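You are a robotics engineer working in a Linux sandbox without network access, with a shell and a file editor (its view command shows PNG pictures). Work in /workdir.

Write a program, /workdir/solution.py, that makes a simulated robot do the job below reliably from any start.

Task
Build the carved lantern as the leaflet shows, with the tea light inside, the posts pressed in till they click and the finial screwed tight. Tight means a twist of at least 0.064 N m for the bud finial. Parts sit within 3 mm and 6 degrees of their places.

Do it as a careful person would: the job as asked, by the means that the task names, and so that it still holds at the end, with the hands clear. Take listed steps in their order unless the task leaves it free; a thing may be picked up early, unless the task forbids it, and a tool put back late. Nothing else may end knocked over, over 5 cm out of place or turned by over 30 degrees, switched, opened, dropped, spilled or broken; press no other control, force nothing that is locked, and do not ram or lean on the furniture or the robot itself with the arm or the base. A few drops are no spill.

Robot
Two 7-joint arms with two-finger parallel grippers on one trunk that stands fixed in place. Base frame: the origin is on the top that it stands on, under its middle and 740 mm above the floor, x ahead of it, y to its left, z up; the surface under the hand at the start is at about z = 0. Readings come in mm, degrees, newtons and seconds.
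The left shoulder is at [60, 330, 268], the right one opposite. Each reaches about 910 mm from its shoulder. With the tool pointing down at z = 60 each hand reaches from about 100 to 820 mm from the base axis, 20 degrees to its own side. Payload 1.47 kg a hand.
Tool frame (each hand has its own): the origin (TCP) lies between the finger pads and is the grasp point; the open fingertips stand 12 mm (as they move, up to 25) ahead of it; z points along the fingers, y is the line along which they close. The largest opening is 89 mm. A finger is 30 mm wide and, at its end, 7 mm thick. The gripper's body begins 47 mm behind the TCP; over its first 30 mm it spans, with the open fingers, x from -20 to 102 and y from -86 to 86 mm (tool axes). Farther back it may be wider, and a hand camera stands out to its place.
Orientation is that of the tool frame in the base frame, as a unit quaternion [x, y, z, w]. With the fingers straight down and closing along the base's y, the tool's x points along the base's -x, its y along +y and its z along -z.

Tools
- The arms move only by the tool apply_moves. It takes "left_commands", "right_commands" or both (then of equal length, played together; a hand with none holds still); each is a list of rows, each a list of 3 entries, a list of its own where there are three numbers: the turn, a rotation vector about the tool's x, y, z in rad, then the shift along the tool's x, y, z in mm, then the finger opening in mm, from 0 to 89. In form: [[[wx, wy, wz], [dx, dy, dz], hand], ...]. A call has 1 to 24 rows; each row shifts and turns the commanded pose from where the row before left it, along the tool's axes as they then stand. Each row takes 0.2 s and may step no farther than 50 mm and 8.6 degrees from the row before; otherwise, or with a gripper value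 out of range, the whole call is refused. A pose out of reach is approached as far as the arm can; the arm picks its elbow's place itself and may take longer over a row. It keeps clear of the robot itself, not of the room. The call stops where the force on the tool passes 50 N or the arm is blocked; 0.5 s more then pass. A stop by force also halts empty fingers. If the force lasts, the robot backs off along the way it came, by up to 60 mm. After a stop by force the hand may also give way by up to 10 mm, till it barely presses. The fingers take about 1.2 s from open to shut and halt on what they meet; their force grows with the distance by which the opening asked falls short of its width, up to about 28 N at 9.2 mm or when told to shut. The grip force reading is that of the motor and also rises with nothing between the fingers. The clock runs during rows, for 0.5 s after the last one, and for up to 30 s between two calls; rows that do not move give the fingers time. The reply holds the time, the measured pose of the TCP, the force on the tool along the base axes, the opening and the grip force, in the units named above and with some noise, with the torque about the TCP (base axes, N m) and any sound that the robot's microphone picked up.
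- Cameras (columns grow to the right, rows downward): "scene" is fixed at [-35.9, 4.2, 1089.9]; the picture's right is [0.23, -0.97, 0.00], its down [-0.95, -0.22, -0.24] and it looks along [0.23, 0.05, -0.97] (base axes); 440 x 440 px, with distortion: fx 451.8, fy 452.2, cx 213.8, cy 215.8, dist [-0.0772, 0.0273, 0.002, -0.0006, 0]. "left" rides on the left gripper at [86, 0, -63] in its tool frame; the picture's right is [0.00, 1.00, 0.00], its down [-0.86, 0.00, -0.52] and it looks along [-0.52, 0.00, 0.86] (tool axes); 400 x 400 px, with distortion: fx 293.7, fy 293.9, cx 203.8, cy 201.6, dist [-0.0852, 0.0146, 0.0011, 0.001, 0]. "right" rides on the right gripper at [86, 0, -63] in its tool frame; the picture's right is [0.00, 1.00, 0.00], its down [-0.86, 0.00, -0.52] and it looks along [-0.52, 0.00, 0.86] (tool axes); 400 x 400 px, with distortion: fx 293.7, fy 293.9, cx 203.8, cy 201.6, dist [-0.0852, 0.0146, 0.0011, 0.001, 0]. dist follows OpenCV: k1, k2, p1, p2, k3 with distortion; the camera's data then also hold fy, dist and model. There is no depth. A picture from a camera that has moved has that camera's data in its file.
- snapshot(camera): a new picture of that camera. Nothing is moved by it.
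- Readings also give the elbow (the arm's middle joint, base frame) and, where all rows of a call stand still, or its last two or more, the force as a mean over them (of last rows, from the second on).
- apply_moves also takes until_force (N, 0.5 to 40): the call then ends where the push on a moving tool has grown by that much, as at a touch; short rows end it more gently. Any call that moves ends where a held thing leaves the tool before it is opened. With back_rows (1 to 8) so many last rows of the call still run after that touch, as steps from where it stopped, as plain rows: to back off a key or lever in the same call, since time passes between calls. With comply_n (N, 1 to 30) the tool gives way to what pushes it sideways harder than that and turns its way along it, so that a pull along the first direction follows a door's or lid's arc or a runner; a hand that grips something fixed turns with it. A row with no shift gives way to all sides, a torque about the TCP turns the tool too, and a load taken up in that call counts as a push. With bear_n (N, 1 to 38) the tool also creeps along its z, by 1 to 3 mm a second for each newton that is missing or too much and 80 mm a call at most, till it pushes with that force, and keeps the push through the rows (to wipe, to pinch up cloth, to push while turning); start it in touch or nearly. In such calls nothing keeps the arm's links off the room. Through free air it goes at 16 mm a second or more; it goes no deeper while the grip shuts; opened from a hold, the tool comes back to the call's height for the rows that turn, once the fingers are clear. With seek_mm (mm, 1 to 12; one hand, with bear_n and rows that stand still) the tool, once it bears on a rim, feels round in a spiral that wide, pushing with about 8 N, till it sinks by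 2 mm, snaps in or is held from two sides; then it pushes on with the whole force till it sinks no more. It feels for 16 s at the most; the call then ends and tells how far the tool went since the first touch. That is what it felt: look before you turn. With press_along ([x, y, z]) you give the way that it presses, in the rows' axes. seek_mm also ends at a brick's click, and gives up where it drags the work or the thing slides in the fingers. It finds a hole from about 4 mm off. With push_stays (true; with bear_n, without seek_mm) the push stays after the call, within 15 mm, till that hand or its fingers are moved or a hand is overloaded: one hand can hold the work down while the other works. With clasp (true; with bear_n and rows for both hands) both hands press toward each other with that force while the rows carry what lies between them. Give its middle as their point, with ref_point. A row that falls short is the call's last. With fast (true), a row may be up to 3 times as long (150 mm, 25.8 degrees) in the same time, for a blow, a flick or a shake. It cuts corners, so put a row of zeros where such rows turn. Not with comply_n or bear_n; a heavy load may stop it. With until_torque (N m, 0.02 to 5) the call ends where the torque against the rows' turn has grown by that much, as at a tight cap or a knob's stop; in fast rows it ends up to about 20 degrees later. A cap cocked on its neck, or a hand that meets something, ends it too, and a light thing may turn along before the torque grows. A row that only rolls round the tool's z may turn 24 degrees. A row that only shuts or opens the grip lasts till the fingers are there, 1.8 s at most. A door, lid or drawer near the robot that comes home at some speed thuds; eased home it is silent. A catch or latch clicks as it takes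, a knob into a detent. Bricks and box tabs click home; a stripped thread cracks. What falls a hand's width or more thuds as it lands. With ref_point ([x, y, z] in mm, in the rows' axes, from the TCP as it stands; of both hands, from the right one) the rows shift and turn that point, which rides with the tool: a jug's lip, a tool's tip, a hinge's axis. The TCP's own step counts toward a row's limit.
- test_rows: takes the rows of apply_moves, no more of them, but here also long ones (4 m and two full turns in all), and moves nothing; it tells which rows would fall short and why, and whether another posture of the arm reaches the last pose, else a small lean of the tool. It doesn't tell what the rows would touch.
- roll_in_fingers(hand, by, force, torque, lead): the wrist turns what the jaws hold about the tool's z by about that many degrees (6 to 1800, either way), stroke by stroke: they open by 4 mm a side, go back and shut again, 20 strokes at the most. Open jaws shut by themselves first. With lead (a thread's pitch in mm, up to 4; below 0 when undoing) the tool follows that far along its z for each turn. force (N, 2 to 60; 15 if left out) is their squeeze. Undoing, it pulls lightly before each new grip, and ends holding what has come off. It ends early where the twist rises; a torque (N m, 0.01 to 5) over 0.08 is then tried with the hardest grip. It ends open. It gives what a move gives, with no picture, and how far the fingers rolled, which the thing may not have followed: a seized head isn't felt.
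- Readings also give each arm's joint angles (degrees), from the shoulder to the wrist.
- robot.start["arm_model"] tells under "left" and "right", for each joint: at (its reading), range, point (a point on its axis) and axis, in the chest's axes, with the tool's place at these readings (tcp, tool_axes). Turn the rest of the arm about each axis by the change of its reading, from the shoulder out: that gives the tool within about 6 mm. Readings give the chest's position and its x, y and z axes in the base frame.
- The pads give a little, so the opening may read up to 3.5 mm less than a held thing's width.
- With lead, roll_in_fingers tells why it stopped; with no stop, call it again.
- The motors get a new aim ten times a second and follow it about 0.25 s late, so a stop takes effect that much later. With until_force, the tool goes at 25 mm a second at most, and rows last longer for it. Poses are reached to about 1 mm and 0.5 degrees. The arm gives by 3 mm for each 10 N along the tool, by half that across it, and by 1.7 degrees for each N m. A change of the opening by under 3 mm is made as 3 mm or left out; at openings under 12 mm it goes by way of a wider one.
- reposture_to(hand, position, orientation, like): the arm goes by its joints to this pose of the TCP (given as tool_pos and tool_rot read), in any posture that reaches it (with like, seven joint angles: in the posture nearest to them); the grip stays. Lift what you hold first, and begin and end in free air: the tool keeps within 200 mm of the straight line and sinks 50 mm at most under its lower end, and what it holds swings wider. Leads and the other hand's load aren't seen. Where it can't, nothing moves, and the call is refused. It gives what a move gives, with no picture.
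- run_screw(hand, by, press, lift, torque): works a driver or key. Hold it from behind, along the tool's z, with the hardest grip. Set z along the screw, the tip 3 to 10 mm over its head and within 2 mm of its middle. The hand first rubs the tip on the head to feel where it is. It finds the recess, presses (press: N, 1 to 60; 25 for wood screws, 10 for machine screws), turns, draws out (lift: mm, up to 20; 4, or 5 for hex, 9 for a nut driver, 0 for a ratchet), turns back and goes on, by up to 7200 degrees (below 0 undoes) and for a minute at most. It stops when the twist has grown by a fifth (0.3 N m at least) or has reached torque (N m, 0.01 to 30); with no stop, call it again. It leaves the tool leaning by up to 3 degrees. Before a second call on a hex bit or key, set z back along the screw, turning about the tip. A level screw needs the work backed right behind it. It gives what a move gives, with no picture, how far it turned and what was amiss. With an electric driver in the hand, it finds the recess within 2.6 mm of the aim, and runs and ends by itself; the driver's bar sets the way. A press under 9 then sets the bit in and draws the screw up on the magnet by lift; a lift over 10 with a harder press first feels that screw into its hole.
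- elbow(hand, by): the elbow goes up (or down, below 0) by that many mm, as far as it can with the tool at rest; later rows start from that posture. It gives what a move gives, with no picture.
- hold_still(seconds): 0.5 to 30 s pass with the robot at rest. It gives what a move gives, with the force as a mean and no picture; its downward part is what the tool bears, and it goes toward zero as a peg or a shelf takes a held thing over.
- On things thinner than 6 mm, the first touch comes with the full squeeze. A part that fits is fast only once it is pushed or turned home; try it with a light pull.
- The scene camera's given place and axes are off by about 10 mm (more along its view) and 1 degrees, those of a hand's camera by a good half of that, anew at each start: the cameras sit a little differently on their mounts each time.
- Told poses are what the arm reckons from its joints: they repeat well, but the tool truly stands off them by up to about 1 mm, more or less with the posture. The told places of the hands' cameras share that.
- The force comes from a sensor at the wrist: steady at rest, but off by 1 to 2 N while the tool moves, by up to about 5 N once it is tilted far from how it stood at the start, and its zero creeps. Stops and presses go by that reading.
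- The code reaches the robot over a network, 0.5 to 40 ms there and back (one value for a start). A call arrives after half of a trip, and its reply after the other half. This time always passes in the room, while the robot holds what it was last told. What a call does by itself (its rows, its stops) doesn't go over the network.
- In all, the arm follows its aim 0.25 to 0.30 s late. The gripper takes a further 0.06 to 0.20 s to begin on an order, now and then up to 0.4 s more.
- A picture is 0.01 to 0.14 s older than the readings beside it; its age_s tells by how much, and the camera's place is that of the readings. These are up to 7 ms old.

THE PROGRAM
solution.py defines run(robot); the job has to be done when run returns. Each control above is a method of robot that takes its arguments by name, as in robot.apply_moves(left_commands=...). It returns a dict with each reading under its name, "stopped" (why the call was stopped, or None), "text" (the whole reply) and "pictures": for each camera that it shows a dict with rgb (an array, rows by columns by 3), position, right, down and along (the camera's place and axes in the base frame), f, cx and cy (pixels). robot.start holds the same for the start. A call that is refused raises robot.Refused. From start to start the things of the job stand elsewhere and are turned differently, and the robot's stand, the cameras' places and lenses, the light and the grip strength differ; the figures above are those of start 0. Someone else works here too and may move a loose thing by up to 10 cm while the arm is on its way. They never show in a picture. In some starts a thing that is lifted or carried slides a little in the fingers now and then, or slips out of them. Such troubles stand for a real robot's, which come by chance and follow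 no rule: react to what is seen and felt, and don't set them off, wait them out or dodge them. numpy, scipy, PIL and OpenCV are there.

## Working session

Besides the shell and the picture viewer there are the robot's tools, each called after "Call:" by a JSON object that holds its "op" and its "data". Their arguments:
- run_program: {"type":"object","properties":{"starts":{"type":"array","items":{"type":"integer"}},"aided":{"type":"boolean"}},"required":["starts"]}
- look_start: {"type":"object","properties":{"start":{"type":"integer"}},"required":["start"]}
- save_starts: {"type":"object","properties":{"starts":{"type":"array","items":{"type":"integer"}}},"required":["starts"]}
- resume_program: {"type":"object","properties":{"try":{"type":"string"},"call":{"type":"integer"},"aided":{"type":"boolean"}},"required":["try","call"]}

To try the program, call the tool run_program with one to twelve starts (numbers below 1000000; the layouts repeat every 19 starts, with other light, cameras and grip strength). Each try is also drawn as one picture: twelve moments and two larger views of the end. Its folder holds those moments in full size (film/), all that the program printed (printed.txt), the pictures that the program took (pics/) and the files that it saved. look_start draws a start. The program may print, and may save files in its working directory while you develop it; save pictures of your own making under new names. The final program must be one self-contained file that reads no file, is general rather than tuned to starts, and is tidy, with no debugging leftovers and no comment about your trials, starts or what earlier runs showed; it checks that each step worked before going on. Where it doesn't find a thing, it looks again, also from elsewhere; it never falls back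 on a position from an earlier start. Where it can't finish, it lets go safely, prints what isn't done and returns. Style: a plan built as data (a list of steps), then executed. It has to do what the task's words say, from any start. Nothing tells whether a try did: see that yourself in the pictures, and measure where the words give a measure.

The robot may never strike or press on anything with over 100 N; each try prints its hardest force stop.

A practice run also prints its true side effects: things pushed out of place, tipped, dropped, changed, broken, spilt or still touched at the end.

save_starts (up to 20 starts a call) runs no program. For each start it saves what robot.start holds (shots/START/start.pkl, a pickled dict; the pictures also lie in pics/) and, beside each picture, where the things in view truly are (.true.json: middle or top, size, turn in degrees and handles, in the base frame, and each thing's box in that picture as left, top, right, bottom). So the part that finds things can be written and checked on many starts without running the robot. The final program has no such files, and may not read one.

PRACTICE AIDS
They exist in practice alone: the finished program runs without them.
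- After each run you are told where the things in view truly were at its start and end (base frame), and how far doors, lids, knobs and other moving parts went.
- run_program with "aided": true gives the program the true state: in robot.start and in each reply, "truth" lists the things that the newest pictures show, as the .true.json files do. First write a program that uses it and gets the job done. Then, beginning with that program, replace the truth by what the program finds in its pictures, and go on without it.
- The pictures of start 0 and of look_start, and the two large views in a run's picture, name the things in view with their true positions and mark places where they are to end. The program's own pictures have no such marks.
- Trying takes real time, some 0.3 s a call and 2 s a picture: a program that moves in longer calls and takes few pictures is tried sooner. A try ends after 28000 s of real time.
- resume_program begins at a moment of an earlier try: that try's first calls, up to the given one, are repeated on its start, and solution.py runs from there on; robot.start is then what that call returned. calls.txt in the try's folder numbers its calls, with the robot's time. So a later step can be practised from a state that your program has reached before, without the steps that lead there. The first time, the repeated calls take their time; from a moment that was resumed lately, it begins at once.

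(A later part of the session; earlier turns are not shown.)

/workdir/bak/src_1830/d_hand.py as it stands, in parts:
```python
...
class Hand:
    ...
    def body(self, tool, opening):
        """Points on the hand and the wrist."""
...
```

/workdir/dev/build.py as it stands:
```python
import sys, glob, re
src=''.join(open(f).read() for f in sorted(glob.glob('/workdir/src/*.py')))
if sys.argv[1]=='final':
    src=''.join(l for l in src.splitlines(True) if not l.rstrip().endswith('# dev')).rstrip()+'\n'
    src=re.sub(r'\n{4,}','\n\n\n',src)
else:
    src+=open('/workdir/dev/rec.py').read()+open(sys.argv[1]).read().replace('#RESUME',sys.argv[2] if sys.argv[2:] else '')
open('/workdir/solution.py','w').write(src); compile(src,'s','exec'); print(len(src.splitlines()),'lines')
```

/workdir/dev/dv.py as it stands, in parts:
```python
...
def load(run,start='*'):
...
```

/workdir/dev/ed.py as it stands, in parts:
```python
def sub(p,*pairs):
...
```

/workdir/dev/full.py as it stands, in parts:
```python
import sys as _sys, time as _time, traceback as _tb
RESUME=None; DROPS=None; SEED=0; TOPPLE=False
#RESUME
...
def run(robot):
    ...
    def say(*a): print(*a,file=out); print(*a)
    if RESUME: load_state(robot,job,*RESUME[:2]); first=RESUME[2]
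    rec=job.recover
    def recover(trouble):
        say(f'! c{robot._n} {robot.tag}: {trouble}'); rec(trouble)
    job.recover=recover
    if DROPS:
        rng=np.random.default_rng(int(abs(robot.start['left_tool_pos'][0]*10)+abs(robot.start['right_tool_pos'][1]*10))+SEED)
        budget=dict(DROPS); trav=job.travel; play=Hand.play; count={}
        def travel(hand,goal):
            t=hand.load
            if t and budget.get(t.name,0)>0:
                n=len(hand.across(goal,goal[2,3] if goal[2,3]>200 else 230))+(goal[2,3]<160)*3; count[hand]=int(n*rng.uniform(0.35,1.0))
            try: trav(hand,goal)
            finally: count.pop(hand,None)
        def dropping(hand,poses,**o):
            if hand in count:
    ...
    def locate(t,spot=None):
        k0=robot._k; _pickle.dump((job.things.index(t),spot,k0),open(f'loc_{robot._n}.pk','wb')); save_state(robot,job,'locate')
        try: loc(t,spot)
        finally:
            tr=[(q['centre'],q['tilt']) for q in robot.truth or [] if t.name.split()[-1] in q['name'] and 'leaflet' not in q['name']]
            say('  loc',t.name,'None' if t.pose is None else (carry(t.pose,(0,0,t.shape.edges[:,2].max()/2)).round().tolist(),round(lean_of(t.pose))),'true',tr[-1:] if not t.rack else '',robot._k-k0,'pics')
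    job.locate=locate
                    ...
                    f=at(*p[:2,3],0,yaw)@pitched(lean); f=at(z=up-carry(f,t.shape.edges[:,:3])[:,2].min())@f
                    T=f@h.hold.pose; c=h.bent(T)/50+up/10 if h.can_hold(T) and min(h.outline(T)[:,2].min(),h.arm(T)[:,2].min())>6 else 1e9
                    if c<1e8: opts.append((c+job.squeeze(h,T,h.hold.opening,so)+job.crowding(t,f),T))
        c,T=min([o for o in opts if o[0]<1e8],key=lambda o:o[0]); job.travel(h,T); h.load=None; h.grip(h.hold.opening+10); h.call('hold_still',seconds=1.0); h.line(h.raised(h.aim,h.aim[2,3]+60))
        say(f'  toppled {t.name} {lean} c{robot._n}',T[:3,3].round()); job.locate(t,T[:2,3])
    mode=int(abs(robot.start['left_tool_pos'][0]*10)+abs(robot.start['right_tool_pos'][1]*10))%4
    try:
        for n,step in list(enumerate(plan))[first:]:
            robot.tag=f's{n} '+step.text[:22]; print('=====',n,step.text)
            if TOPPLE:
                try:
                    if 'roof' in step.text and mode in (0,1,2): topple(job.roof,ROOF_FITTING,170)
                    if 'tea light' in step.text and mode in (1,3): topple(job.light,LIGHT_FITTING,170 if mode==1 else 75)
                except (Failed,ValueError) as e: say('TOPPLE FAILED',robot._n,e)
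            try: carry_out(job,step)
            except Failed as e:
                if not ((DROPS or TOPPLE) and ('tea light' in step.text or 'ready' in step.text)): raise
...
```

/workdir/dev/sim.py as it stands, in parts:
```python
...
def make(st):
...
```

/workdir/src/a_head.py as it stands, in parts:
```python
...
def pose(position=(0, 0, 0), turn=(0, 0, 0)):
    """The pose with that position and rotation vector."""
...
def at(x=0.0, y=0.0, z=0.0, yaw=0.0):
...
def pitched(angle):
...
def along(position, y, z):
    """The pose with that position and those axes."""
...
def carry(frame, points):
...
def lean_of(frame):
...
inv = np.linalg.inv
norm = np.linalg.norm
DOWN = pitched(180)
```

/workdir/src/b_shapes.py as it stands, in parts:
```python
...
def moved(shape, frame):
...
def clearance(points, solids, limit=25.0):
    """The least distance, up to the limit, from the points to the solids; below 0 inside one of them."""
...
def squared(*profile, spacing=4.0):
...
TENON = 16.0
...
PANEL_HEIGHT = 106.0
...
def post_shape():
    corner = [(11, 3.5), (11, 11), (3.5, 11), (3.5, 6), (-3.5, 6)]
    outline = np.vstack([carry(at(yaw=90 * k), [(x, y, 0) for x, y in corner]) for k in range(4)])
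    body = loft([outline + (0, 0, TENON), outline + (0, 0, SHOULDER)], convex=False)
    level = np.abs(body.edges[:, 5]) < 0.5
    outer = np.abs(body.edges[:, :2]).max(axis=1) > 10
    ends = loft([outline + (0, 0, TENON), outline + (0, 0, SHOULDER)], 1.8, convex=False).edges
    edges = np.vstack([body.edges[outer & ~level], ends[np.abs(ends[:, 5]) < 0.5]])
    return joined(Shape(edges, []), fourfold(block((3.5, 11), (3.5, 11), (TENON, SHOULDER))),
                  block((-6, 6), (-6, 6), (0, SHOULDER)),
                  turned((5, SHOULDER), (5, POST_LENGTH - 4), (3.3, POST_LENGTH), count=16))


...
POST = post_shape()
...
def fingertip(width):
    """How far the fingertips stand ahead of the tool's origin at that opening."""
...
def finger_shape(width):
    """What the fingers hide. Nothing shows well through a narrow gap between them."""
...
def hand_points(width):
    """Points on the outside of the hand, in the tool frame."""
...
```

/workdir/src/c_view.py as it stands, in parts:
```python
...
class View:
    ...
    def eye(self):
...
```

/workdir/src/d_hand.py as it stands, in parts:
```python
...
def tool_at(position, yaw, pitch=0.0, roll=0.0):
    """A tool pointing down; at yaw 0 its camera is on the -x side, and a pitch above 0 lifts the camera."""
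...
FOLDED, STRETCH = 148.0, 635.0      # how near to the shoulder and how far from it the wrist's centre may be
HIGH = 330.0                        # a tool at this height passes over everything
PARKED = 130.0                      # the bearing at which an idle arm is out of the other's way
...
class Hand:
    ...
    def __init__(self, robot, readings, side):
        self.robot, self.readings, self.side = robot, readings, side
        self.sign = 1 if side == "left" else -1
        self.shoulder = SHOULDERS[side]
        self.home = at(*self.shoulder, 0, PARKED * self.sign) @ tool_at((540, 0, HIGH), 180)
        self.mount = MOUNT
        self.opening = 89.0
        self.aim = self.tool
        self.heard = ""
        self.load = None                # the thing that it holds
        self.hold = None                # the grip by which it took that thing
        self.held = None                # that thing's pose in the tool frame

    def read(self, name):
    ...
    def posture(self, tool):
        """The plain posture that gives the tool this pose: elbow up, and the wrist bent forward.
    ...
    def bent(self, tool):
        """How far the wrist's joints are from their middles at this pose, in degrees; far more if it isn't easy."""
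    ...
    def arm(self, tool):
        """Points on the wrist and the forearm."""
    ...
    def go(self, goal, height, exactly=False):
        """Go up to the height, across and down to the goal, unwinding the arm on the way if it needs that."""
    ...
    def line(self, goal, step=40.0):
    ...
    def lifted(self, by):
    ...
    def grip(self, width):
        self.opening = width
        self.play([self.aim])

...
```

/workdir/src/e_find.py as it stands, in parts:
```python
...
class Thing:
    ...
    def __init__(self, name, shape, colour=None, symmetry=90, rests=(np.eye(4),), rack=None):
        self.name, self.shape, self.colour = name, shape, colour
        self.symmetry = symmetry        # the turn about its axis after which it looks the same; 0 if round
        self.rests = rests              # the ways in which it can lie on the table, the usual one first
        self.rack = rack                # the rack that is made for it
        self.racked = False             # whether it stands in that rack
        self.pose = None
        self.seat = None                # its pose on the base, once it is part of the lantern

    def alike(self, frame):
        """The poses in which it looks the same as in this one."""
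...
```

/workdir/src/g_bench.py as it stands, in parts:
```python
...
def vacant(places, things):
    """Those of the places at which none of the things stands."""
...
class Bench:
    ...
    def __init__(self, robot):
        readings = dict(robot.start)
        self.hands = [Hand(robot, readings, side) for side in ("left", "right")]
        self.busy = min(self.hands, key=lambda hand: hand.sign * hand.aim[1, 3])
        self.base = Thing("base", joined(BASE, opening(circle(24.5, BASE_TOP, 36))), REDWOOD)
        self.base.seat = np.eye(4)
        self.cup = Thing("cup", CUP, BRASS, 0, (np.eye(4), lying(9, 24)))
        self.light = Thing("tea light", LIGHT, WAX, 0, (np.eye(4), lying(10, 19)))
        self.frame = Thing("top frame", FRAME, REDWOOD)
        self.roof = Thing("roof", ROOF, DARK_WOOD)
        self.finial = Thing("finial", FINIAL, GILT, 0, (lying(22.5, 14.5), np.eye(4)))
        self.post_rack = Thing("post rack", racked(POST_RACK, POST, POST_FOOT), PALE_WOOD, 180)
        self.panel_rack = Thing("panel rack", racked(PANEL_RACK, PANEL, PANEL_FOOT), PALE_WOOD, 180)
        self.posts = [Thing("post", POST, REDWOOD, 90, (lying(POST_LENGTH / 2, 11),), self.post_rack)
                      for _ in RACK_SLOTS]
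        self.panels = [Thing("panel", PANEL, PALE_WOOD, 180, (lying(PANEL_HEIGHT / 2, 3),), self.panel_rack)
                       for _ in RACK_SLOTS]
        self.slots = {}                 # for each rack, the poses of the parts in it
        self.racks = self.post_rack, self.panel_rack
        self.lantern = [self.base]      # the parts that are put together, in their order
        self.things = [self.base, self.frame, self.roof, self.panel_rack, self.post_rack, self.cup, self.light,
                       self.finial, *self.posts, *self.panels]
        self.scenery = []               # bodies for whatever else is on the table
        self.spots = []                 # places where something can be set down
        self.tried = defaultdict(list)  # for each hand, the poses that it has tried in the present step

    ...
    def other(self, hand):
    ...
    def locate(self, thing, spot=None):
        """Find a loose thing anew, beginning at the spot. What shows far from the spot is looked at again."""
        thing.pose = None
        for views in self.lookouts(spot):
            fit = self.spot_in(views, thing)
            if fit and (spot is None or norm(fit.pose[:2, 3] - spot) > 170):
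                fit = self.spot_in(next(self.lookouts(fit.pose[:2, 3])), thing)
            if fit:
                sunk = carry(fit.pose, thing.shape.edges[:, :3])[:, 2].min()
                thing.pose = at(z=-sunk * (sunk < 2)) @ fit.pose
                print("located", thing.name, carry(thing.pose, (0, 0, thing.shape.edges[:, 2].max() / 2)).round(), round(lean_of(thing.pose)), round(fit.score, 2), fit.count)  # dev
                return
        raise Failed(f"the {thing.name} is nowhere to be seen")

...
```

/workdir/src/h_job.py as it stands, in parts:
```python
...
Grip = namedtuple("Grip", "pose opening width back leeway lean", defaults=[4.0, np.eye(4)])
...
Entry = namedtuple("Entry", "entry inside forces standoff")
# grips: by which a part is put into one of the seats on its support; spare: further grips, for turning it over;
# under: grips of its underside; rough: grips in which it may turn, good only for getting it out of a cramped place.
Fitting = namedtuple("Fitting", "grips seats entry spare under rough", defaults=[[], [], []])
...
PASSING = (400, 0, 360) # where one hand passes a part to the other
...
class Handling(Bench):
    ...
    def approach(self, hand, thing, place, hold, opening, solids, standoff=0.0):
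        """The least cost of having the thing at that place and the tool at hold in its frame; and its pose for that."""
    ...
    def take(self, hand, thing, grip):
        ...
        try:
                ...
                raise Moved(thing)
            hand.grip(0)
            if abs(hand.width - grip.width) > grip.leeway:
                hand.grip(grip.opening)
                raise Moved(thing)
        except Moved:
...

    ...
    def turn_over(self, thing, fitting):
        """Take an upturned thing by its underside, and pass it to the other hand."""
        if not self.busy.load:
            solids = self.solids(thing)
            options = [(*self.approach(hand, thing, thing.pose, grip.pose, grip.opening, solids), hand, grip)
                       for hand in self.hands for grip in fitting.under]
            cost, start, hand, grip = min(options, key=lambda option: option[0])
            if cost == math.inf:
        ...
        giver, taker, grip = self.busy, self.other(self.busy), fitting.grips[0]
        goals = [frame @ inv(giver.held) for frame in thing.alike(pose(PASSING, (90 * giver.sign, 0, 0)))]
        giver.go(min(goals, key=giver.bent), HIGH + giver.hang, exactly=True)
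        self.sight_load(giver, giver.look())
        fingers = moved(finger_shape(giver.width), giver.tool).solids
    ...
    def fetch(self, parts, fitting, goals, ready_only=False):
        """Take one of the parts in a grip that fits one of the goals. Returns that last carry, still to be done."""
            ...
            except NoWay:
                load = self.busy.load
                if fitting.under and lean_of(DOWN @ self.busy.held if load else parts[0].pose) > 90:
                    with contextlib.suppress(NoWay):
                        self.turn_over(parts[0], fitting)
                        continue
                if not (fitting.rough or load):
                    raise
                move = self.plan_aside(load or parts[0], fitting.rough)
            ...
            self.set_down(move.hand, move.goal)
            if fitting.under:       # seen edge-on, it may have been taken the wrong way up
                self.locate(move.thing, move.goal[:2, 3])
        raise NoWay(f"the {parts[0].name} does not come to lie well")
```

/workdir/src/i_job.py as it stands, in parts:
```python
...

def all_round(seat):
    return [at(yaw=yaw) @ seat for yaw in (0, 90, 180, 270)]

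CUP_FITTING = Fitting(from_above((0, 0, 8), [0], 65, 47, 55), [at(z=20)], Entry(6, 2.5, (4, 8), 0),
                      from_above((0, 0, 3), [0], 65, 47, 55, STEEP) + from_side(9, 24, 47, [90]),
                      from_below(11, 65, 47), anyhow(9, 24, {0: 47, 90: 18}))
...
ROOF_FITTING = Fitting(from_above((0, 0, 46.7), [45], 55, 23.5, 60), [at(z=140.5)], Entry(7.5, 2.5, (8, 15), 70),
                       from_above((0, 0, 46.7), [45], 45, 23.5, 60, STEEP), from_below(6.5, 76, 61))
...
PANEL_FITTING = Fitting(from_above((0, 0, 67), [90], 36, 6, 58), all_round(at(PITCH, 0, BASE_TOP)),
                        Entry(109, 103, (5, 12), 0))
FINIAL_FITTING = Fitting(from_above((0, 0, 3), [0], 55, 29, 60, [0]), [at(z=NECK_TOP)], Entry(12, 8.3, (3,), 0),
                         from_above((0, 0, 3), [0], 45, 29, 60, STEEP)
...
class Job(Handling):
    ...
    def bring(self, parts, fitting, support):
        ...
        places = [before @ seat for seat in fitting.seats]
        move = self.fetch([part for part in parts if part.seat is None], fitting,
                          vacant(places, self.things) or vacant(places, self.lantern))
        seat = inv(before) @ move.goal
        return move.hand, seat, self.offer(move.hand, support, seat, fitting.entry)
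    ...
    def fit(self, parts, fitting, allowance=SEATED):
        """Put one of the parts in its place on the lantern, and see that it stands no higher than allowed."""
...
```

```bash
cd /workdir; ls runs/036_start5001/pics | sed -n 60,110p | tr '\n' ' '; cat dev/dv.py | head -60; cat dev/ed.py; cat dev/rec.py
```

```text
162_left.png 164_left.json 164_left.png 169_left.json 169_left.png 173_left.json 173_left.png 177_left.json 177_left.png 181_left.json 181_left.png 187_left.json 187_left.png 189_left.json 189_left.png 197_left.json 197_left.png 203_left.json 203_left.png 206_left.json 206_left.png 213_left.json 213_left.png 218_left.json 218_left.png 222_left.json 222_left.png 226_left.json 226_left.png 232_left.json 232_left.png 234_left.json 234_left.png 242_left.json 242_left.png 252_left.json 252_left.png 255_left.json 255_left.png 260_left.json 260_left.png 262_left.json 262_left.png 270_left.json 270_left.png 278_left.json 278_left.png 282_left.json 282_left.png 288_left.json 288_left.png import types, sys, glob, pickle, json, os, time
ROOT='/workdir/'
for f in sorted(glob.glob(ROOT+'src/*.py')): exec(compile(open(f).read(),f,'exec'),globals())
np.set_printoptions(precision=2,suppress=True,linewidth=200)
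def mkview(p,mount=MOUNT,w=None):
    c=p['cam']; v=View(p,types.SimpleNamespace(tool=pose(p[c+'_tool_pos']),width=p.get(c+'_gripper_width',89) if w is None else w,mount=mount)); v.name=p.get('name',''); return v
def draw(v,items,sc=2,crop=None,others=(),gain=1.0,label='',size=None):
    im=np.clip(v.rgb[:,:,::-1]*gain,0,255).astype(np.uint8); x0=y0=0
    tr=[]
    for shape,T in items:
        e=v.visible(shape,T,others)
        if len(e): px,n=v.traces(e,T); g,c=v.nearest_edges(px,n,1.5); tr.append((px,(np.abs(g)<0.8)&(c>0.08)))
    if crop and tr:
        a=np.vstack([t[0] for t in tr]); c=(a.min(0)+a.max(0))/2; h=int(min(200,(a.max(0)-a.min(0)).max()/2+12))
        x0,y0=np.clip((c-h).astype(int),0,400-2*h); im=im[y0:y0+2*h,x0:x0+2*h]; sc=crop/(2*h)
    im=cv2.resize(im,(crop or int(400*sc),)*2,interpolation=cv2.INTER_CUBIC)
    if crop and not tr: sc=crop/400
    for px,ok in tr:
        for q,o in zip((px-(x0,y0)+0.5)*sc-0.5,ok): cv2.circle(im,tuple(int(t) for t in np.rint(q)),1,(0,255,0) if o else (255,80,0),-1)
    im=im[::-1,::-1].copy(); cv2.putText(im,label or getattr(v,'name',''),(3,14),0,0.45,(0,255,255),1); return im
def sheet(ims,cols,name='a'):
    ims=list(ims)
    while len(ims)%cols: ims.append(np.zeros_like(ims[0]))
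    cv2.imwrite(ROOT+f'out/{name}.png',np.vstack([np.hstack(ims[i:i+cols]) for i in range(0,len(ims),cols)]))
def load(run,start='*'):
    d=glob.glob(ROOT+f'runs/{int(run):03d}_start{start}')[0]; out=[]
    with open(d+'/shots.pk','rb') as f:
        while True:
            try: out.append(pickle.load(f))
            except EOFError: return out
def sub(p,*pairs):
    p='/workdir/src/'+p+'.py'; s=open(p).read()
    for a,b in zip(pairs[::2],pairs[1::2]):
        assert s.count(a)==1,(p,a,s.count(a)); s=s.replace(a,b)
    open(p,'w').write(s)
def between(p,a,b,new):
    p='/workdir/src/'+p+'.py'; s=open(p).read(); i=s.index(a); j=s.index(b,i) if b else len(s); open(p,'w').write(s[:i]+new+s[j:])

# ---- development recorder
import pickle as _pickle
np.set_printoptions(precision=2, suppress=True, linewidth=220)
class Recorder:
    def __init__(s, robot):
        s._r=robot; s.start=robot.start; s.Refused=robot.Refused; s._last=dict(robot.start); s._n=0; s._k=0; s._f=open('shots.pk','wb'); s._log=open('log.txt','w'); s.tag=''; s.hands={}; s.truth=None
    def __getattr__(s, name):
        fn=getattr(s._r,name)
        def call(**kw):
            s._n+=1
            r=fn(**kw)
            if name=='snapshot':
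                c=kw['camera']; p=dict(r['pictures'][c]); p['cam']=c; p['name']=f"c{s._n} {s.tag}"; p['truth']=r.get('truth'); p['call']=s._n
                s.truth=[q for q in s.truth or [] if q['name'] not in [x['name'] for x in r.get('truth') or []]]+(r.get('truth') or [])
                for h in ('left','right'):
                    for k in ('tool_pos','tool_rot','gripper_width'): p[h+'_'+k]=s._last[h+'_'+k]
                if c in s.hands: p['mount']=s.hands[c].mount
                _pickle.dump(p,s._f); s._f.flush(); print(s._n,'snap',c,'#',s._k,file=s._log); s._k+=1
            elif name=='test_rows': print(s._n,'test',r['text'][:200],file=s._log)
            else:
                s._last.update(r); h=kw.get('hand') or ('left' if 'left_commands' in kw else 'right' if 'right_commands' in kw else getattr(s,'_h','left')); s._h=h
                T=pose(r[h+'_tool_pos'],Rotation.from_quat(r[h+'_tool_rot']).as_rotvec(degrees=True)); y,sw=twist_and_swing(T)
                ex=[l[:160] if not l.startswith('stopped in row') or 'as much as was asked' not in l else 'TOUCH' for l in r['text'].split('\n') if not l.startswith(('left_','right_','chest','time','truth','left joints','right joints'))]
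                o={k:v for k,v in kw.items() if 'commands' not in k and k!='hand'}
                s.line=f"{s._n} t{r['time']} {name[:5]} {h[0]} {T[:3,3]} y{y:.1f} {sw[:2]} F{r[h+'_ft_force']} T{r[h+'_ft_torque']} w{r[h+'_gripper_width']} g{r[h+'_grasp_force']} J{np.round(r[h+'_joint angles']).astype(int)} el{r[h+'_elbow'][2]:.0f} {o or ''} {ex or ''}"
                print(s.line,file=s._log); s._log.flush()
            return r
        return call

def _grips():
    return [g for k,v in sorted(globals().items()) if k.endswith('_FITTING') for g in v.grips+v.spare+v.under+v.rough]
def _state(b):
    return dict(busy=b.hands.index(b.busy),things={k:(t.pose,t.seat,t.shape if 'rack' in t.name else None) for k,t in enumerate(b.things)},lantern=[b.things.index(t) for t in b.lantern],racked=[t.racked for t in b.things],scenery=b.scenery,spots=b.spots,readings={k:v for k,v in b.hands[0].readings.items() if k not in ('pictures','truth')},
        hands=[dict(mount=h.mount,aim=h.aim,opening=h.opening,held=h.held,heard=h.heard,hold=h.hold and tuple(h.hold),load=h.load and b.things.index(h.load)) for h in b.hands])
def save_state(robot,b,tag):
    st=_state(b); st['things']={k:(p,s,None if sh is None else tuple(sh)) for k,(p,s,sh) in st['things'].items()}
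    _pickle.dump(st,open(f'state_{robot._n}.pk','wb')); print(f'== state {robot._n} {tag}',file=robot._log)
def load_state(robot,b,run,call):
    import glob
    st=_pickle.load(open(glob.glob(f'/workdir/runs/{run}/state_{call}.pk')[0],'rb')); robot._n=call
    b.lantern[:]=[b.things[k] for k in st['lantern']]
    for k,t in enumerate(b.things):
        t.pose,t.seat,sh=st['things'][k]; t.racked=bool(st['racked'][k])
        if sh is not None: t.shape=Shape(*sh)
    for r,z in ((b.post_rack,POST_FOOT),(b.panel_rack,PANEL_FOOT)): b.slots[r]=[at(slot,0,z) for slot in RACK_SLOTS]
    b.scenery=st['scenery']; b.spots=st.get('spots',[]); b.hands[0].readings.update(st['readings']); robot._last.update(st['readings'])
    b.busy=b.hands[st.get('busy',0)]
    for h,d in zip(b.hands,st['hands']):
        h.__dict__.update(d); h.load=d['load'] and b.things[d['load']]
        h.hold=min(_grips(),key=lambda g:np.abs(g.pose-d['hold'][0]).sum()+abs(g.width-d['hold'][2])) if d.get('hold') else None
```

```bash
cd /workdir; python3 - <<'E'
import cv2,numpy as np,glob
fs=[('036_start5001',n) for n in (488,494,499)]+[('036_start5007',n) for n in (380,383,387)]
import os
ims=[]
for d,n in fs:
    p=[q for q in glob.glob(f'runs/{d}/pics/{n}_*.png') if 'scene' not in q][0]; ims.append(cv2.imread(p)[::-1,::-1])
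cv2.imwrite('out/a.png',np.vstack([np.hstack(ims[:3]),np.hstack(ims[3:])]))
print(sorted(int(os.path.basename(q)[:3]) for q in glob.glob('runs/036_start5001/pics/*.png'))[-45:])
E
```

```text
[560, 565, 568, 572, 575, 588, 592, 595, 599, 602, 605, 609, 612, 625, 629, 632, 636, 639, 642, 646, 649, 662, 666, 669, 673, 676, 679, 683, 686, 699, 703, 706, 710, 713, 719, 726, 730, 733, 736, 748, 752, 756, 760, 781, 786]
```

View /workdir/out/a.png

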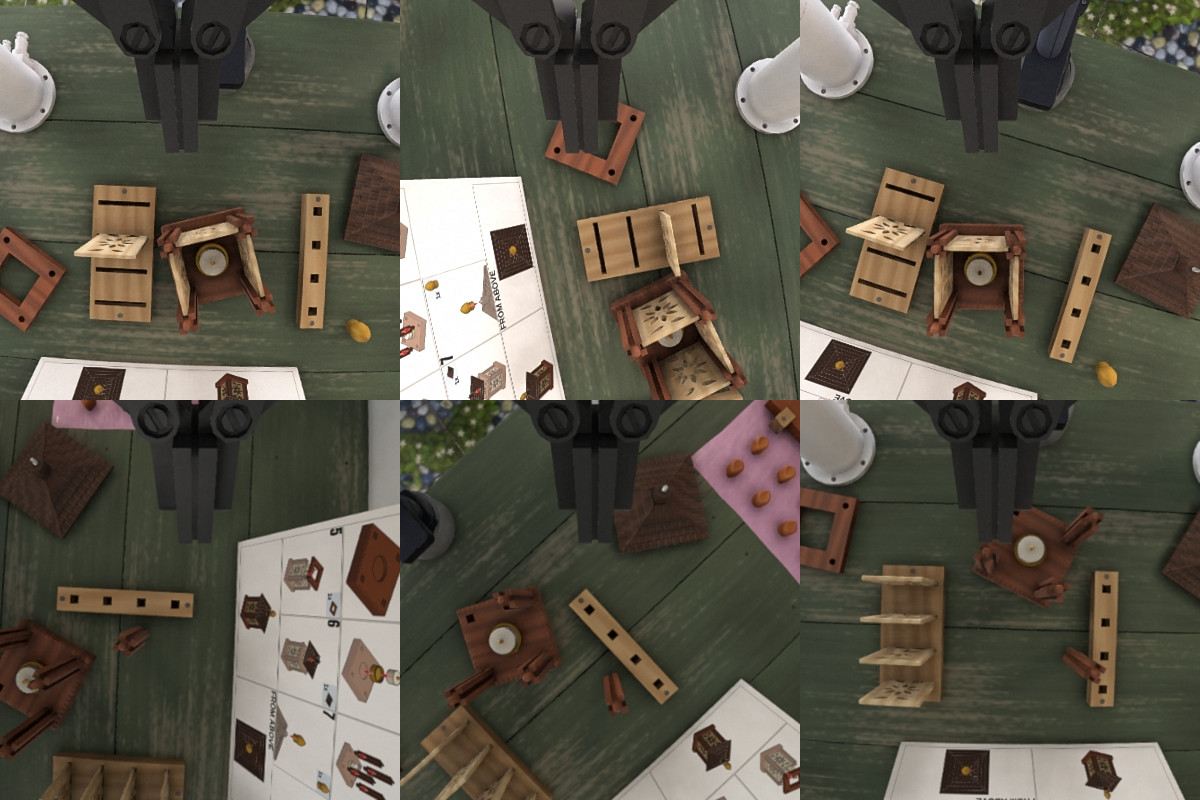

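```bash
cd /workdir; python3 - <<'E'
import cv2,numpy as np,glob,os
d='036_start5001'
ns=sorted(int(os.path.basename(q)[:3]) for q in glob.glob(f'runs/{d}/pics/*.png'))
ns=[n for n in ns if 236<n<470]
print(ns)
ims=[]
for n in ns[:40]:
    p=[q for q in glob.glob(f'runs/{d}/pics/{n}_*.png') if 'scene' not in q][0]; im=cv2.resize(cv2.imread(p)[::-1,::-1],(200,200),interpolation=cv2.INTER_AREA); cv2.putText(im,str(n),(3,14),0,0.5,(0,255,255),1); ims.append(im)
while len(ims)%8: ims.append(ims[0]*0)
cv2.imwrite('out/a.png',np.vstack([np.hstack(ims[i:i+8]) for i in range(0,len(ims),8)]))
E
```

```text
[242, 252, 255, 260, 262, 270, 278, 282, 288, 290, 294, 301, 327, 330, 336, 338, 346, 355, 359, 365, 367, 375, 384, 387, 395, 397, 406, 430, 433, 441, 443, 451, 459, 463]
```

View /workdir/out/a.png

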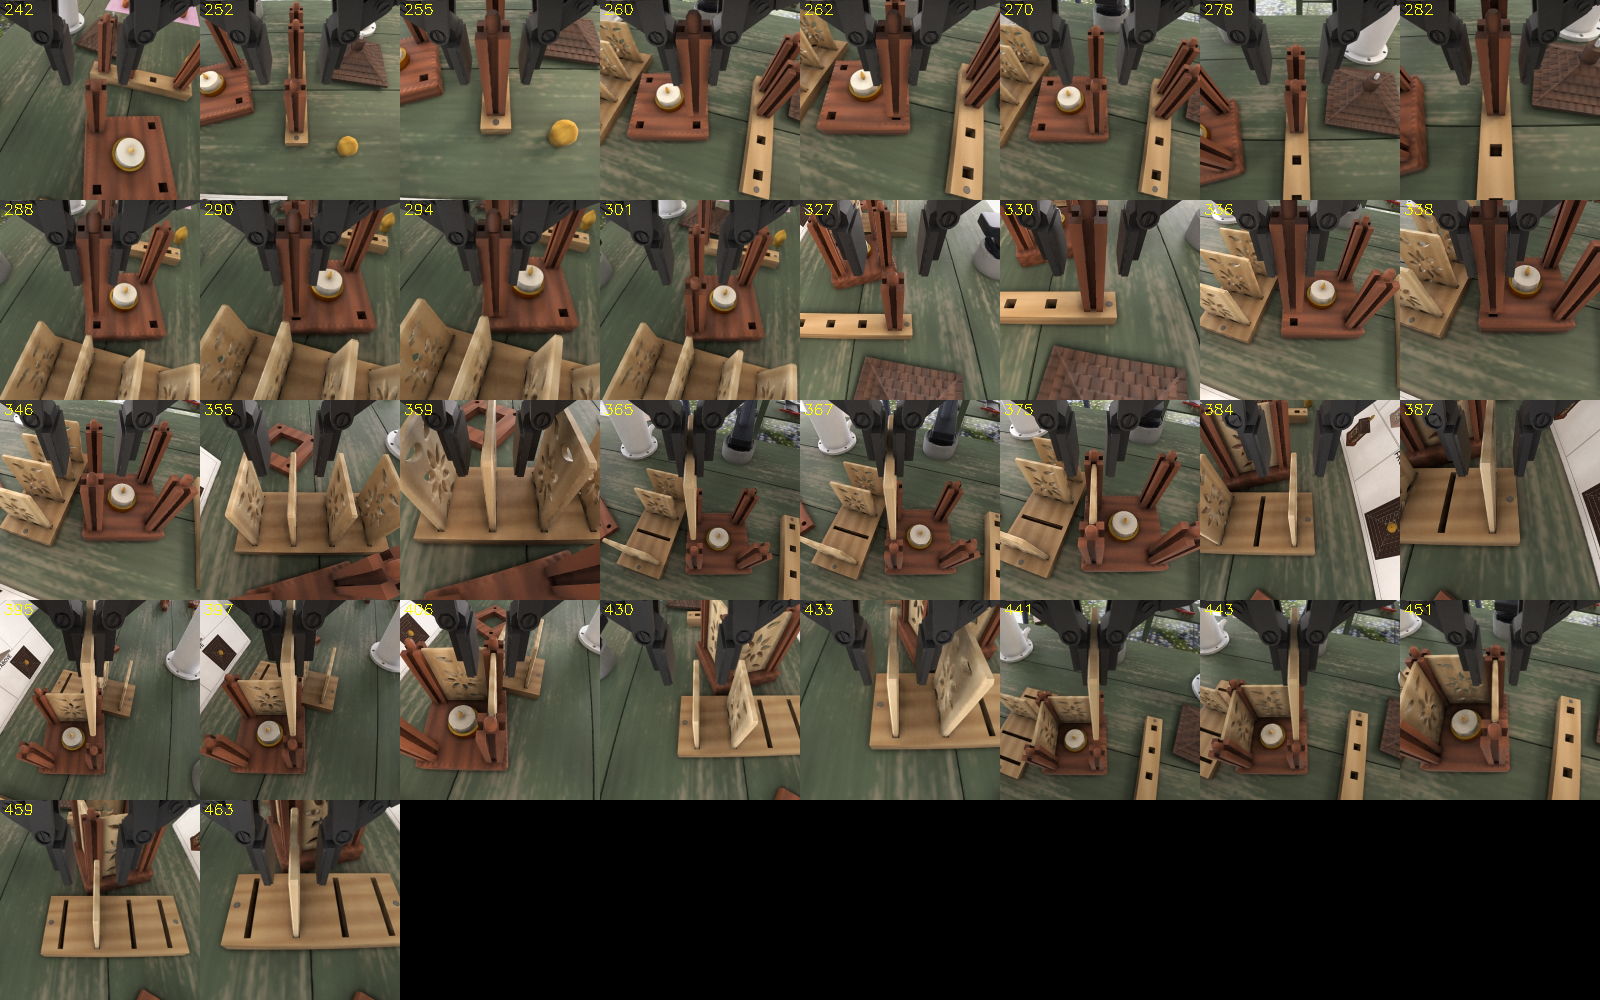

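```bash
cd /workdir/dev; cat > /tmp/e1.py <<'E'
from ed import *
sub('b_shapes',
"""    edges = np.vstack([body.edges[outer & ~level], ends[np.abs(ends[:, 5]) < 0.5]])
""","""    tenon = squared((6, 0), (6, TENON), spacing=2.5).edges
    edges = np.vstack([body.edges[outer & ~level], ends[np.abs(ends[:, 5]) < 0.5], tenon[tenon[:, 2] < TENON - 0.5]])
""")
sub('e_find',
"""        self.pose = None
        self.seat = None                # its pose on the base, once it is part of the lantern
""","""        self.pose = None
        self.seat = None                # its pose on the base, once it is part of the lantern
        self.ends = [np.eye(4)]         # the ways, end over end, in which it serves equally well
""")
sub('g_bench',
"""        self.slots = {}                 # for each rack""","""        for panel in self.panels:
            panel.ends.append(at(z=PANEL_HEIGHT) @ DOWN)
        self.slots = {}                 # for each rack""",
"""                thing.pose = at(z=-sunk * (sunk < 2)) @ fit.pose
""","""                thing.pose = min((at(z=-sunk * (sunk < 2)) @ fit.pose @ end for end in thing.ends), key=lean_of)
""")
sub('h_job',
"""# under: grips of its underside; rough:""","""# under: grips from which it is passed to the other hand; rough:""",
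'''        """Take an upturned thing by its underside, and pass it to the other hand."""
''','''        """Take a thing whose top is out of reach in another way, and pass it to the other hand."""
''',
"""            options = [(*self.approach(hand, thing, thing.pose, grip.pose, grip.opening, solids), hand, grip)
                       for hand in self.hands for grip in fitting.under]
""","""            options = [(*self.approach(hand, thing, thing.pose @ end, grip.pose, grip.opening, solids), hand, grip)
                       for end in thing.ends for hand in self.hands for grip in fitting.under]
""",
"""        goals = [frame @ inv(giver.held) for frame in thing.alike(pose(PASSING, (90 * giver.sign, 0, 0)))]
        giver.go(min(goals, key=giver.bent), HIGH + giver.hang, exactly=True)
""","""        shown = min((pose(PASSING, (90 * giver.sign, 0, 0)) @ at(yaw=yaw) for yaw in range(0, 360, 15)),
                    key=lambda frame: giver.bent(frame @ inv(giver.held))
                    + min(taker.bent(same @ grip.pose) for same in thing.alike(frame)))
        giver.go(shown @ inv(giver.held), HIGH + giver.hang, exactly=True)
""",
"""                load = self.busy.load
                if fitting.under and lean_of(DOWN @ self.busy.held if load else parts[0].pose) > 90:
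                    with contextlib.suppress(NoWay):
                        self.turn_over(parts[0], fitting)
                        continue
""","""                load = self.busy.load
                if (any(self.busy.hold is grip for grip in fitting.under) if load
                        else fitting.under and (lean_of(parts[0].pose) > 90 or not fitting.rough)):
                    with contextlib.suppress(NoWay):
                        self.turn_over(load or parts[0], fitting)
                        continue
""",
"""            if fitting.under:       # seen edge-on, it may have been taken the wrong way up
""","""            if fitting.under and not move.thing.racked:     # seen edge-on, it may have been taken the wrong way up
""")
sub('i_job',
"""def all_round(seat):
""",'''def round_the_top():
    """Grips of a fallen panel that leave its top free: across its long edges, and by its faces at a long edge."""
    across = [along((fingertip(78) - depth, 0, 45), (0, 1, 0), (-1, 0, 0)) for depth in (1.8, 7)]
    sideways = [along((0, 12 + fingertip(6), 38), (-1, 0, 0), (0, -1, 0)) @ pitched(pitch) for pitch in (0, -15)]
    return [Grip(tool, 89, 78, 55) for tool in across] + [Grip(tool, 24, 6, 55) for tool in sideways]


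def all_round(seat):
''',
"""                        Entry(109, 103, (5, 12), 0))
""","""                        Entry(109, 103, (5, 12), 0), under=round_the_top())
""",
"""        move = self.fetch([part for part in parts if part.seat is None], fitting,
                          vacant(places, self.things) or vacant(places, self.lantern))
""","""        places = vacant(places, self.things) or vacant(places, self.lantern)
        waiting = [part for part in parts if part.racked]
        strays = [part for part in parts if part.seat is None and not part.racked]
        try:
            move = self.fetch(strays or waiting, fitting, places)
        except NoWay:
            if self.busy.load or not (strays and waiting):
                raise
            move = self.fetch(waiting, fitting, places)
""",
"""        hand.grip(0)
        hand.line(tool_at((*part.pose[:2, 3], level + 16)""","""        hand.grip(0)
        if lean_of(hand.aim @ DOWN) > 25:
            hand.line(hand.lifted(55))
        hand.line(tool_at((*part.pose[:2, 3], level + 16)""")
E
cp /tmp/e1.py . && python3 e1.py >/dev/null; rm e1.py; python3 - <<'E'
from dv import *
for g in PANEL_FITTING.under: print(g.pose[:3].round(2).tolist(), g.opening)
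print(PANEL_FITTING.grips[0].pose)
print(len(POST.edges))
E
```

```text
[[0.0, 0.0, -1.0, 14.03], [0.0, 1.0, 0.0, 0.0], [1.0, 0.0, 0.0, 45.0]] 89
[[0.0, 0.0, -1.0, 8.83], [0.0, 1.0, 0.0, 0.0], [1.0, 0.0, 0.0, 45.0]] 89
[[0.0, -1.0, 0.0, 0.0], [0.0, 0.0, -1.0, 36.86], [1.0, 0.0, 0.0, 38.0]] 24
[[0.0, -1.0, 0.0, 0.0], [-0.26, 0.0, -0.97, 36.86], [0.97, 0.0, -0.26, 38.0]] 24
[[-0.   -1.    0.   -0.  ]
 [-1.    0.    0.   -0.  ]
 [-0.    0.   -1.   91.86]
 [ 0.    0.    0.    1.  ]]
640
```

```bash
cd /workdir/dev; cat > e1.py <<'E'
from ed import *
sub('i_job',
"""    across = [along((fingertip(78) - depth, 0, 45), (0, 1, 0), (-1, 0, 0)) for depth in (1.8, 7)]
    sideways = [along((0, 12 + fingertip(6), 38), (-1, 0, 0), (0, -1, 0)) @ pitched(pitch) for pitch in (0, -15)]
    return [Grip(tool, 89, 78, 55) for tool in across] + [Grip(tool, 24, 6, 55) for tool in sideways]
""","""    across = [Grip(along((fingertip(78) - depth, 0, 45), (0, -1, 0), (-1, 0, 0)), 89, 78, 55) for depth in (7, 1.8)]
    return across + [Grip(along((0, 12 + fingertip(6), 38), (1, 0, 0), (0, -1, 0)), 24, 6, 55)]
""")
sub('d_hand',"""        self.opening = width
        self.play""","""        self.opening = min(width, WIDEST)
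        self.play""","""        self.opening = 89.0
""","""        self.opening = WIDEST
""","""HIGH = 330.0 ""","""WIDEST = 89.0                       # of the fingers' opening
HIGH = 330.0 """)
sub('i_job',"""(-1, 0, 0)), 89, 78, 55) for depth in (7, 1.8)]""","""(-1, 0, 0)), WIDEST, 78, 55)
              for depth in (7, 1.8)]""")
E
python3 e1.py; rm e1.py; cat > h1.py <<'E'
from sim import *
j=make(0)
for thing,F in ((j.panels[0],PANEL_FITTING),(j.roof,ROOF_FITTING),(j.cup,CUP_FITTING)):
  for giver in j.hands:
    taker=j.other(giver); grip=F.grips[0]
    for g in F.under[:3]:
        held=inv(g.pose)
        shown = min((pose(PASSING, (90 * giver.sign, 0, 0)) @ at(yaw=yaw) for yaw in range(0, 360, 15)),
                    key=lambda frame: giver.bent(frame @ g.pose) + min(taker.bent(same @ grip.pose) for same in thing.alike(frame)))
        G=shown@g.pose
        fingers = moved(finger_shape(g.width), G).solids
        T=min([f@grip.pose for f in thing.alike(shown)],key=lambda tool: taker.bent(tool)- 30 * clearance(carry(tool, hand_points(grip.opening)), fingers, 8.0))
        from scipy.spatial import cKDTree
        A=np.vstack([carry(G,hand_points(g.opening)),giver.arm(G)]); B=np.vstack([carry(T,hand_points(grip.opening)),taker.arm(T)])
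        print(thing.name,giver.side,'z',G[:3,2].round(2),'x',G[:3,0].round(2),giver.posture(G).joints.round(),round(giver.posture(G).span),taker.posture(T).joints.round(),'gap',cKDTree(A).query(B)[0].min().round(),'low',A[:,2].min().round(),B[:,2].min().round())
E
python3 h1.py
```

```text
panel left z [-0.5  -0.   -0.87] x [ 0.  1. -0.] [ 37.  32.  -0.  51.  21. 120. 135.] 630 [ -2. -16.  -0. 145.  89.  91. -12.] gap 27.0 low 331.0 293.0
panel left z [-0.5  -0.   -0.87] x [ 0.  1. -0.] [ 37.  34.  -0.  48.  21. 122. 135.] 634 [ -2. -16.  -0. 145.  89.  91. -12.] gap 30.0 low 335.0 293.0
panel left z [ 0. -0. -1.] x [ 0.  1. -0.] [ 47.   7.  -0.  81.   0.  92. 138.] 567 [ -2. -16.  -0. 145.  89.  91.  48.] gap 15.0 low 372.0 258.0
panel right z [-0.5   0.   -0.87] x [ 0. -1. -0.] [ 38.  32.   0.  50.  19. 120. 132.] 630 [ -2. -17.   0. 146.  89.  91.  -9.] gap 27.0 low 331.0 293.0
panel right z [-0.5   0.   -0.87] x [ 0. -1. -0.] [ 38.  34.   0.  47.  19. 122. 132.] 635 [ -2. -17.   0. 146.  89.  91.  -9.] gap 30.0 low 335.0 293.0
panel right z [ 0.  0. -1.] x [ 0. -1. -0.] [ 48.   7.   0.  81.  -0.  92. 135.] 567 [ -2. -17.   0. 146.  89.  91.  51.] gap 15.0 low 372.0 258.0
roof left z [-0. -1.  0.] x [ 0.97 -0.   -0.26] [ 14. -15.   0. 144.  99.  79. -24.] 321 [  2. -16.  -0. 145.  92.  88.  18.] gap 48.0 low 278.0 264.0
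roof left z [-0.34 -0.94  0.  ] x [ 0.94 -0.34  0.  ] [  9.   2.  -0. 127.  84.  99. -36.] 402 [  2. -16.  -0. 145.  92.  88.   3.] gap 47.0 low 279.0 277.0
roof left z [ 0.09 -0.94 -0.33] x [ 0.24  0.34 -0.91] [ 21. -25.   0. 142.  81.  58.  57.] 331 [  2. -16.  -0. 145.  92.  88. -12.] gap 47.0 low 286.0 289.0
roof right z [-0.  1.  0.] x [ 0.5   0.   -0.87] [ 14. -15.  -0. 143.  99.  79.  18.] 325 [  2. -17.   0. 146.  91.  88. -24.] gap 48.0 low 264.0 284.0
roof right z [-0.34  0.94  0.  ] x [0.94 0.34 0.  ] [  9.   2.   0. 126.  83.  99. -39.] 406 [  2. -17.   0. 146.  91.  88.   6.] gap 47.0 low 279.0 277.0
roof right z [ 0.09  0.94 -0.33] x [ 0.24 -0.34 -0.91] [ 21. -25.  -0. 142.  83.  58.  54.] 334 [  2. -17.   0. 146.  91.  88.  -9.] gap 47.0 low 286.0 289.0
cup left z [-0. -1.  0.] x [ 0.71 -0.   -0.71] [ 14. -15.   0. 144.  99.  79.   6.] 322 [ 10. -15.  -0. 144.  97.  82. -72.] gap 16.0 low 277.0 286.0
cup left z [-0.24 -0.94  0.24] x [ 0.66 -0.34 -0.66] [  9.   5.  -0. 134.  96. 104.  -3.] 371 [ 10. -15.  -0. 144.  97.  82. -72.] gap 16.0 low 226.0 286.0
cup left z [ 0.24 -0.94 -0.24] x [ 0.66  0.34 -0.66] [ 27. -31.   0. 149.  95.  47.  21.] 298 [ 10. -15.  -0. 144.  97.  82. -72.] gap 16.0 low 298.0 286.0
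cup right z [-0.  1.  0.] x [ 0.71  0.   -0.71] [ 14. -15.  -0. 143.  99.  79.   3.] 325 [ 10. -16.   0. 145.  97.  82. -69.] gap 16.0 low 277.0 286.0
cup right z [-0.24  0.94  0.24] x [ 0.66  0.34 -0.66] [  9.   5.   0. 133.  95. 104.  -6.] 374 [ 10. -16.   0. 145.  97.  82. -69.] gap 16.0 low 226.0 286.0
cup right z [ 0.24  0.94 -0.24] x [ 0.66 -0.34 -0.66] [ 27. -31.  -0. 148.  97.  47.  18.] 302 [ 10. -16.   0. 145.  97.  82. -69.] gap 16.0 low 298.0 286.0
```

```bash
cd /workdir/dev; cat > e1.py <<'E'
from ed import *
sub('h_job',"""        shown = min((pose(PASSING, (90 * giver.sign, 0, 0)) @ at(yaw=yaw) for yaw in range(0, 360, 15)),
                    key=lambda frame: giver.bent(frame @ inv(giver.held))
                    + min(taker.bent(same @ grip.pose) for same in thing.alike(frame)))
        giver.go(shown @ inv(giver.held), HIGH + giver.hang, exactly=True)
""","""        level = pose(PASSING, (90 * giver.sign, 0, 0))
        goals = [frame @ inv(giver.held) for frame in thing.alike(level) + thing.alike(level @ at(yaw=90))]
        giver.go(min(goals, key=giver.bent), HIGH + giver.hang, exactly=True)
""")
E
python3 e1.py; rm e1.py; python3 - <<'E'
s=open('h1.py').read()
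i=s.index("        shown = min"); k=s.index("        G=shown")
s=s[:i]+"        level=pose(PASSING,(90*giver.sign,0,0)); shown=min(thing.alike(level)+thing.alike(level@at(yaw=90)),key=lambda f:giver.bent(f@g.pose))\n"+s[k:]
open('h1.py','w').write(s)
E
python3 h1.py | head -6; (time python3 sim.py 0 7 13) 2>&1 | cut -c1-400; cat pn2.py
```

```text
panel left z [-0. -0. -1.] x [ 0.  1. -0.] [ 48.   6.  -0.  86.  -0.  87. 138.] 553 [ -2. -16.  -0. 145.  89.  91. -42.] gap 27.0 low 357.0 291.0
panel left z [-0. -0. -1.] x [ 0.  1. -0.] [ 48.   7.  -0.  85.  -0.  88. 138.] 557 [ -2. -16.  -0. 145.  89.  91. -42.] gap 30.0 low 362.0 291.0
panel left z [ 0. -0. -1.] x [ 0.  1. -0.] [ 47.   7.  -0.  81.   0.  92. 138.] 567 [ -2. -16.  -0. 145.  89.  91.  48.] gap 15.0 low 372.0 258.0
panel right z [ 0.  0. -1.] x [ 0. -1. -0.] [ 48.   6.   0.  86.   0.  87. 135.] 553 [ -2. -17.   0. 146.  89.  91. -39.] gap 27.0 low 357.0 291.0
panel right z [ 0.  0. -1.] x [ 0. -1. -0.] [ 48.   7.   0.  85.   0.  88. 135.] 557 [ -2. -17.   0. 146.  89.  91. -39.] gap 30.0 low 362.0 291.0
panel right z [ 0.  0. -1.] x [ 0. -1. -0.] [ 48.   7.   0.  81.  -0.  92. 135.] 567 [ -2. -17.   0. 146.  89.  91.  51.] gap 15.0 low 372.0 258.0
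0 20s cupR22>R5 ligR22>R6 finL8 [365,98 t0 arm94]>L17 finR9* [510,-420 t52 arm59]>R71* posL22>L40 posR18>R22 posL47>L18 posR6>R11 panR5>R16 panR5>R16 panR5>R16 panL53>L16 fraL40>L20 rooL58*>L40* finR37>R11
7 13s cupL23>L5 ligL19>L6 finR15(631)* [510,-510 t52 arm51]>R91* posL18>L40 posL59>L40 posL22>L37 posR54>R11 panR5>R16 panR32>R16 panR5>R16 panL45>L16 fraL32>L20 rooR83(608)>R40 finR67>R11
13 40s cupL15>L5 ligL30>L6 finL11 [510,338 t0 arm84]>L40 finL44* [510,360 t36 arm83]>L52* posL18>L26 posL18>L41 posL58>L11 posL21>L11 panL5>L16 panL5>L16 panR5>R16 panR53>R16 fraR72>R20 rooL66*>L40* finL34>L11

real	1m15.266s
user	1m15.217s
sys	0m0.032s
import os; os.environ['OPENBLAS_NUM_THREADS']='1'
from pn import *
import io,contextlib
ev=pickle.load(open(ROOT+'out/pn.pk','rb'))
for kind in sys.argv[1:]:
    sh,F,sym,mid=KIND[kind]; R=[]; t0=time.time()
    for n,e in enumerate(ev):
        if e['kind']!=kind: continue
        v=mkview(e['p'],e['p']['mount']); h=v.hand; h.load=Thing(kind,sh,None,sym); h.held=inv(F.grips[e['grip']].pose)
        with contextlib.redirect_stdout(io.StringIO()): Handling.sight_load(None,h,v)
        T=v.tool@h.held; err=carry(inv(T),e['centre'])-(0,0,mid); foot=T[:3,3]-(e['centre']-(0,0,mid))
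        R.append((*err,lean_of(T),norm(foot[:2])))
        if abs(err[2])>3 or lean_of(T)>1.5 or norm(foot[:2])>2.2: print('  ',n,e['run'],e['st'],e['step'],e['grip'],'true',e['off'].round(1),'err',np.round(R[-1],1))
    R=np.array(R); print(kind,len(R),'mean',R.mean(0),'std',R.std(0),f'{(time.time()-t0)/len(R):.2f}s',flush=True)
```

```bash
cd /workdir/dev; python3 - <<'E'
s=open('full.py').read()
s=s.replace("""            if t and budget.get(t.name,0)>0:
""","""            if t and budget.get(t.name,0)>0 and not (t.rack and (t in seen or seen.add(t) or rng.uniform()>0.65)):
""").replace("budget=dict(DROPS);","budget=dict(DROPS); seen=set();")
s=s.replace("""'true',tr[-1:] if not t.rack else '',""","""'true',tr[-1:] if not t.rack else sorted([q for q in tr if q[1]>3 or min(abs(q[0][2]-z) for z in (78,79,73.5,57))>2.5],key=lambda q:0 if t.pose is None else norm(q[0]-t.pose[:3,3]))[:2],""")
s=s.replace("""            robot.tag=f's{n} '""","""            if DROPS and ('post' in DROPS or 'panel' in DROPS) and 'top frame' in step.text: break
            robot.tag=f's{n} '""")
s=s.replace("RESUME=None; DROPS=None;","ATTEMPTS=5; RESUME=None; DROPS=None;")
open('full.py','w').write(s)
E
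cd /workdir; python3 dev/build.py dev/full.py "DROPS={'post':2,'panel':2}"; python3 - <<'E'
import json,glob
for p in sorted(glob.glob('/workdir/shots/0/**/*.true.json',recursive=True))[:1]:
    for q in json.load(open(p)) if isinstance(json.load(open(p)),list) else json.load(open(p))['things']:
        if 'post' in q['name'] or 'panel' in q['name']: print(q)
E
```

```text
2240 lines
{'name': 'pierced panel', 'centre': [181.0, -40.0, 57.0], 'size': [78.0, 6.0, 106.0], 'yaw': -90.0, 'tilt': 0, 'foot_top_z': [4.0, 110.0]}
{'name': 'pierced panel', 'centre': [233.0, -40.0, 57.0], 'size': [78.0, 6.0, 106.0], 'yaw': -90.0, 'tilt': 0, 'foot_top_z': [4.0, 110.0]}
{'name': 'pierced panel', 'centre': [285.0, -40.0, 57.0], 'size': [78.0, 6.0, 106.0], 'yaw': -90.0, 'tilt': 0, 'foot_top_z': [4.0, 110.0]}
{'name': 'pierced panel', 'centre': [337.0, -40.0, 57.0], 'size': [78.0, 6.0, 106.0], 'yaw': -90.0, 'tilt': 0, 'foot_top_z': [4.0, 110.0]}
{'name': 'grooved post', 'centre': [181.0, 260.0, 74.0], 'size': [22.0, 22.0, 135.0], 'yaw': -90.0, 'tilt': 0, 'foot_top_z': [6.0, 141.0]}
{'name': 'grooved post', 'centre': [233.0, 260.0, 74.0], 'size': [22.0, 22.0, 135.0], 'yaw': -90.0, 'tilt': 0, 'foot_top_z': [6.0, 141.0], 'box': [-2, -5, 24, 9]}
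{'name': 'grooved post', 'centre': [285.0, 260.0, 74.0], 'size': [22.0, 22.0, 135.0], 'yaw': -90.0, 'tilt': 0, 'foot_top_z': [6.0, 141.0], 'box': [-5, 34, 35, 61]}
{'name': 'grooved post', 'centre': [337.0, 260.0, 74.0], 'size': [22.0, 22.0, 135.0], 'yaw': -90.0, 'tilt': 0, 'foot_top_z': [6.0, 141.0], 'box': [-8, 78, 44, 118]}
```

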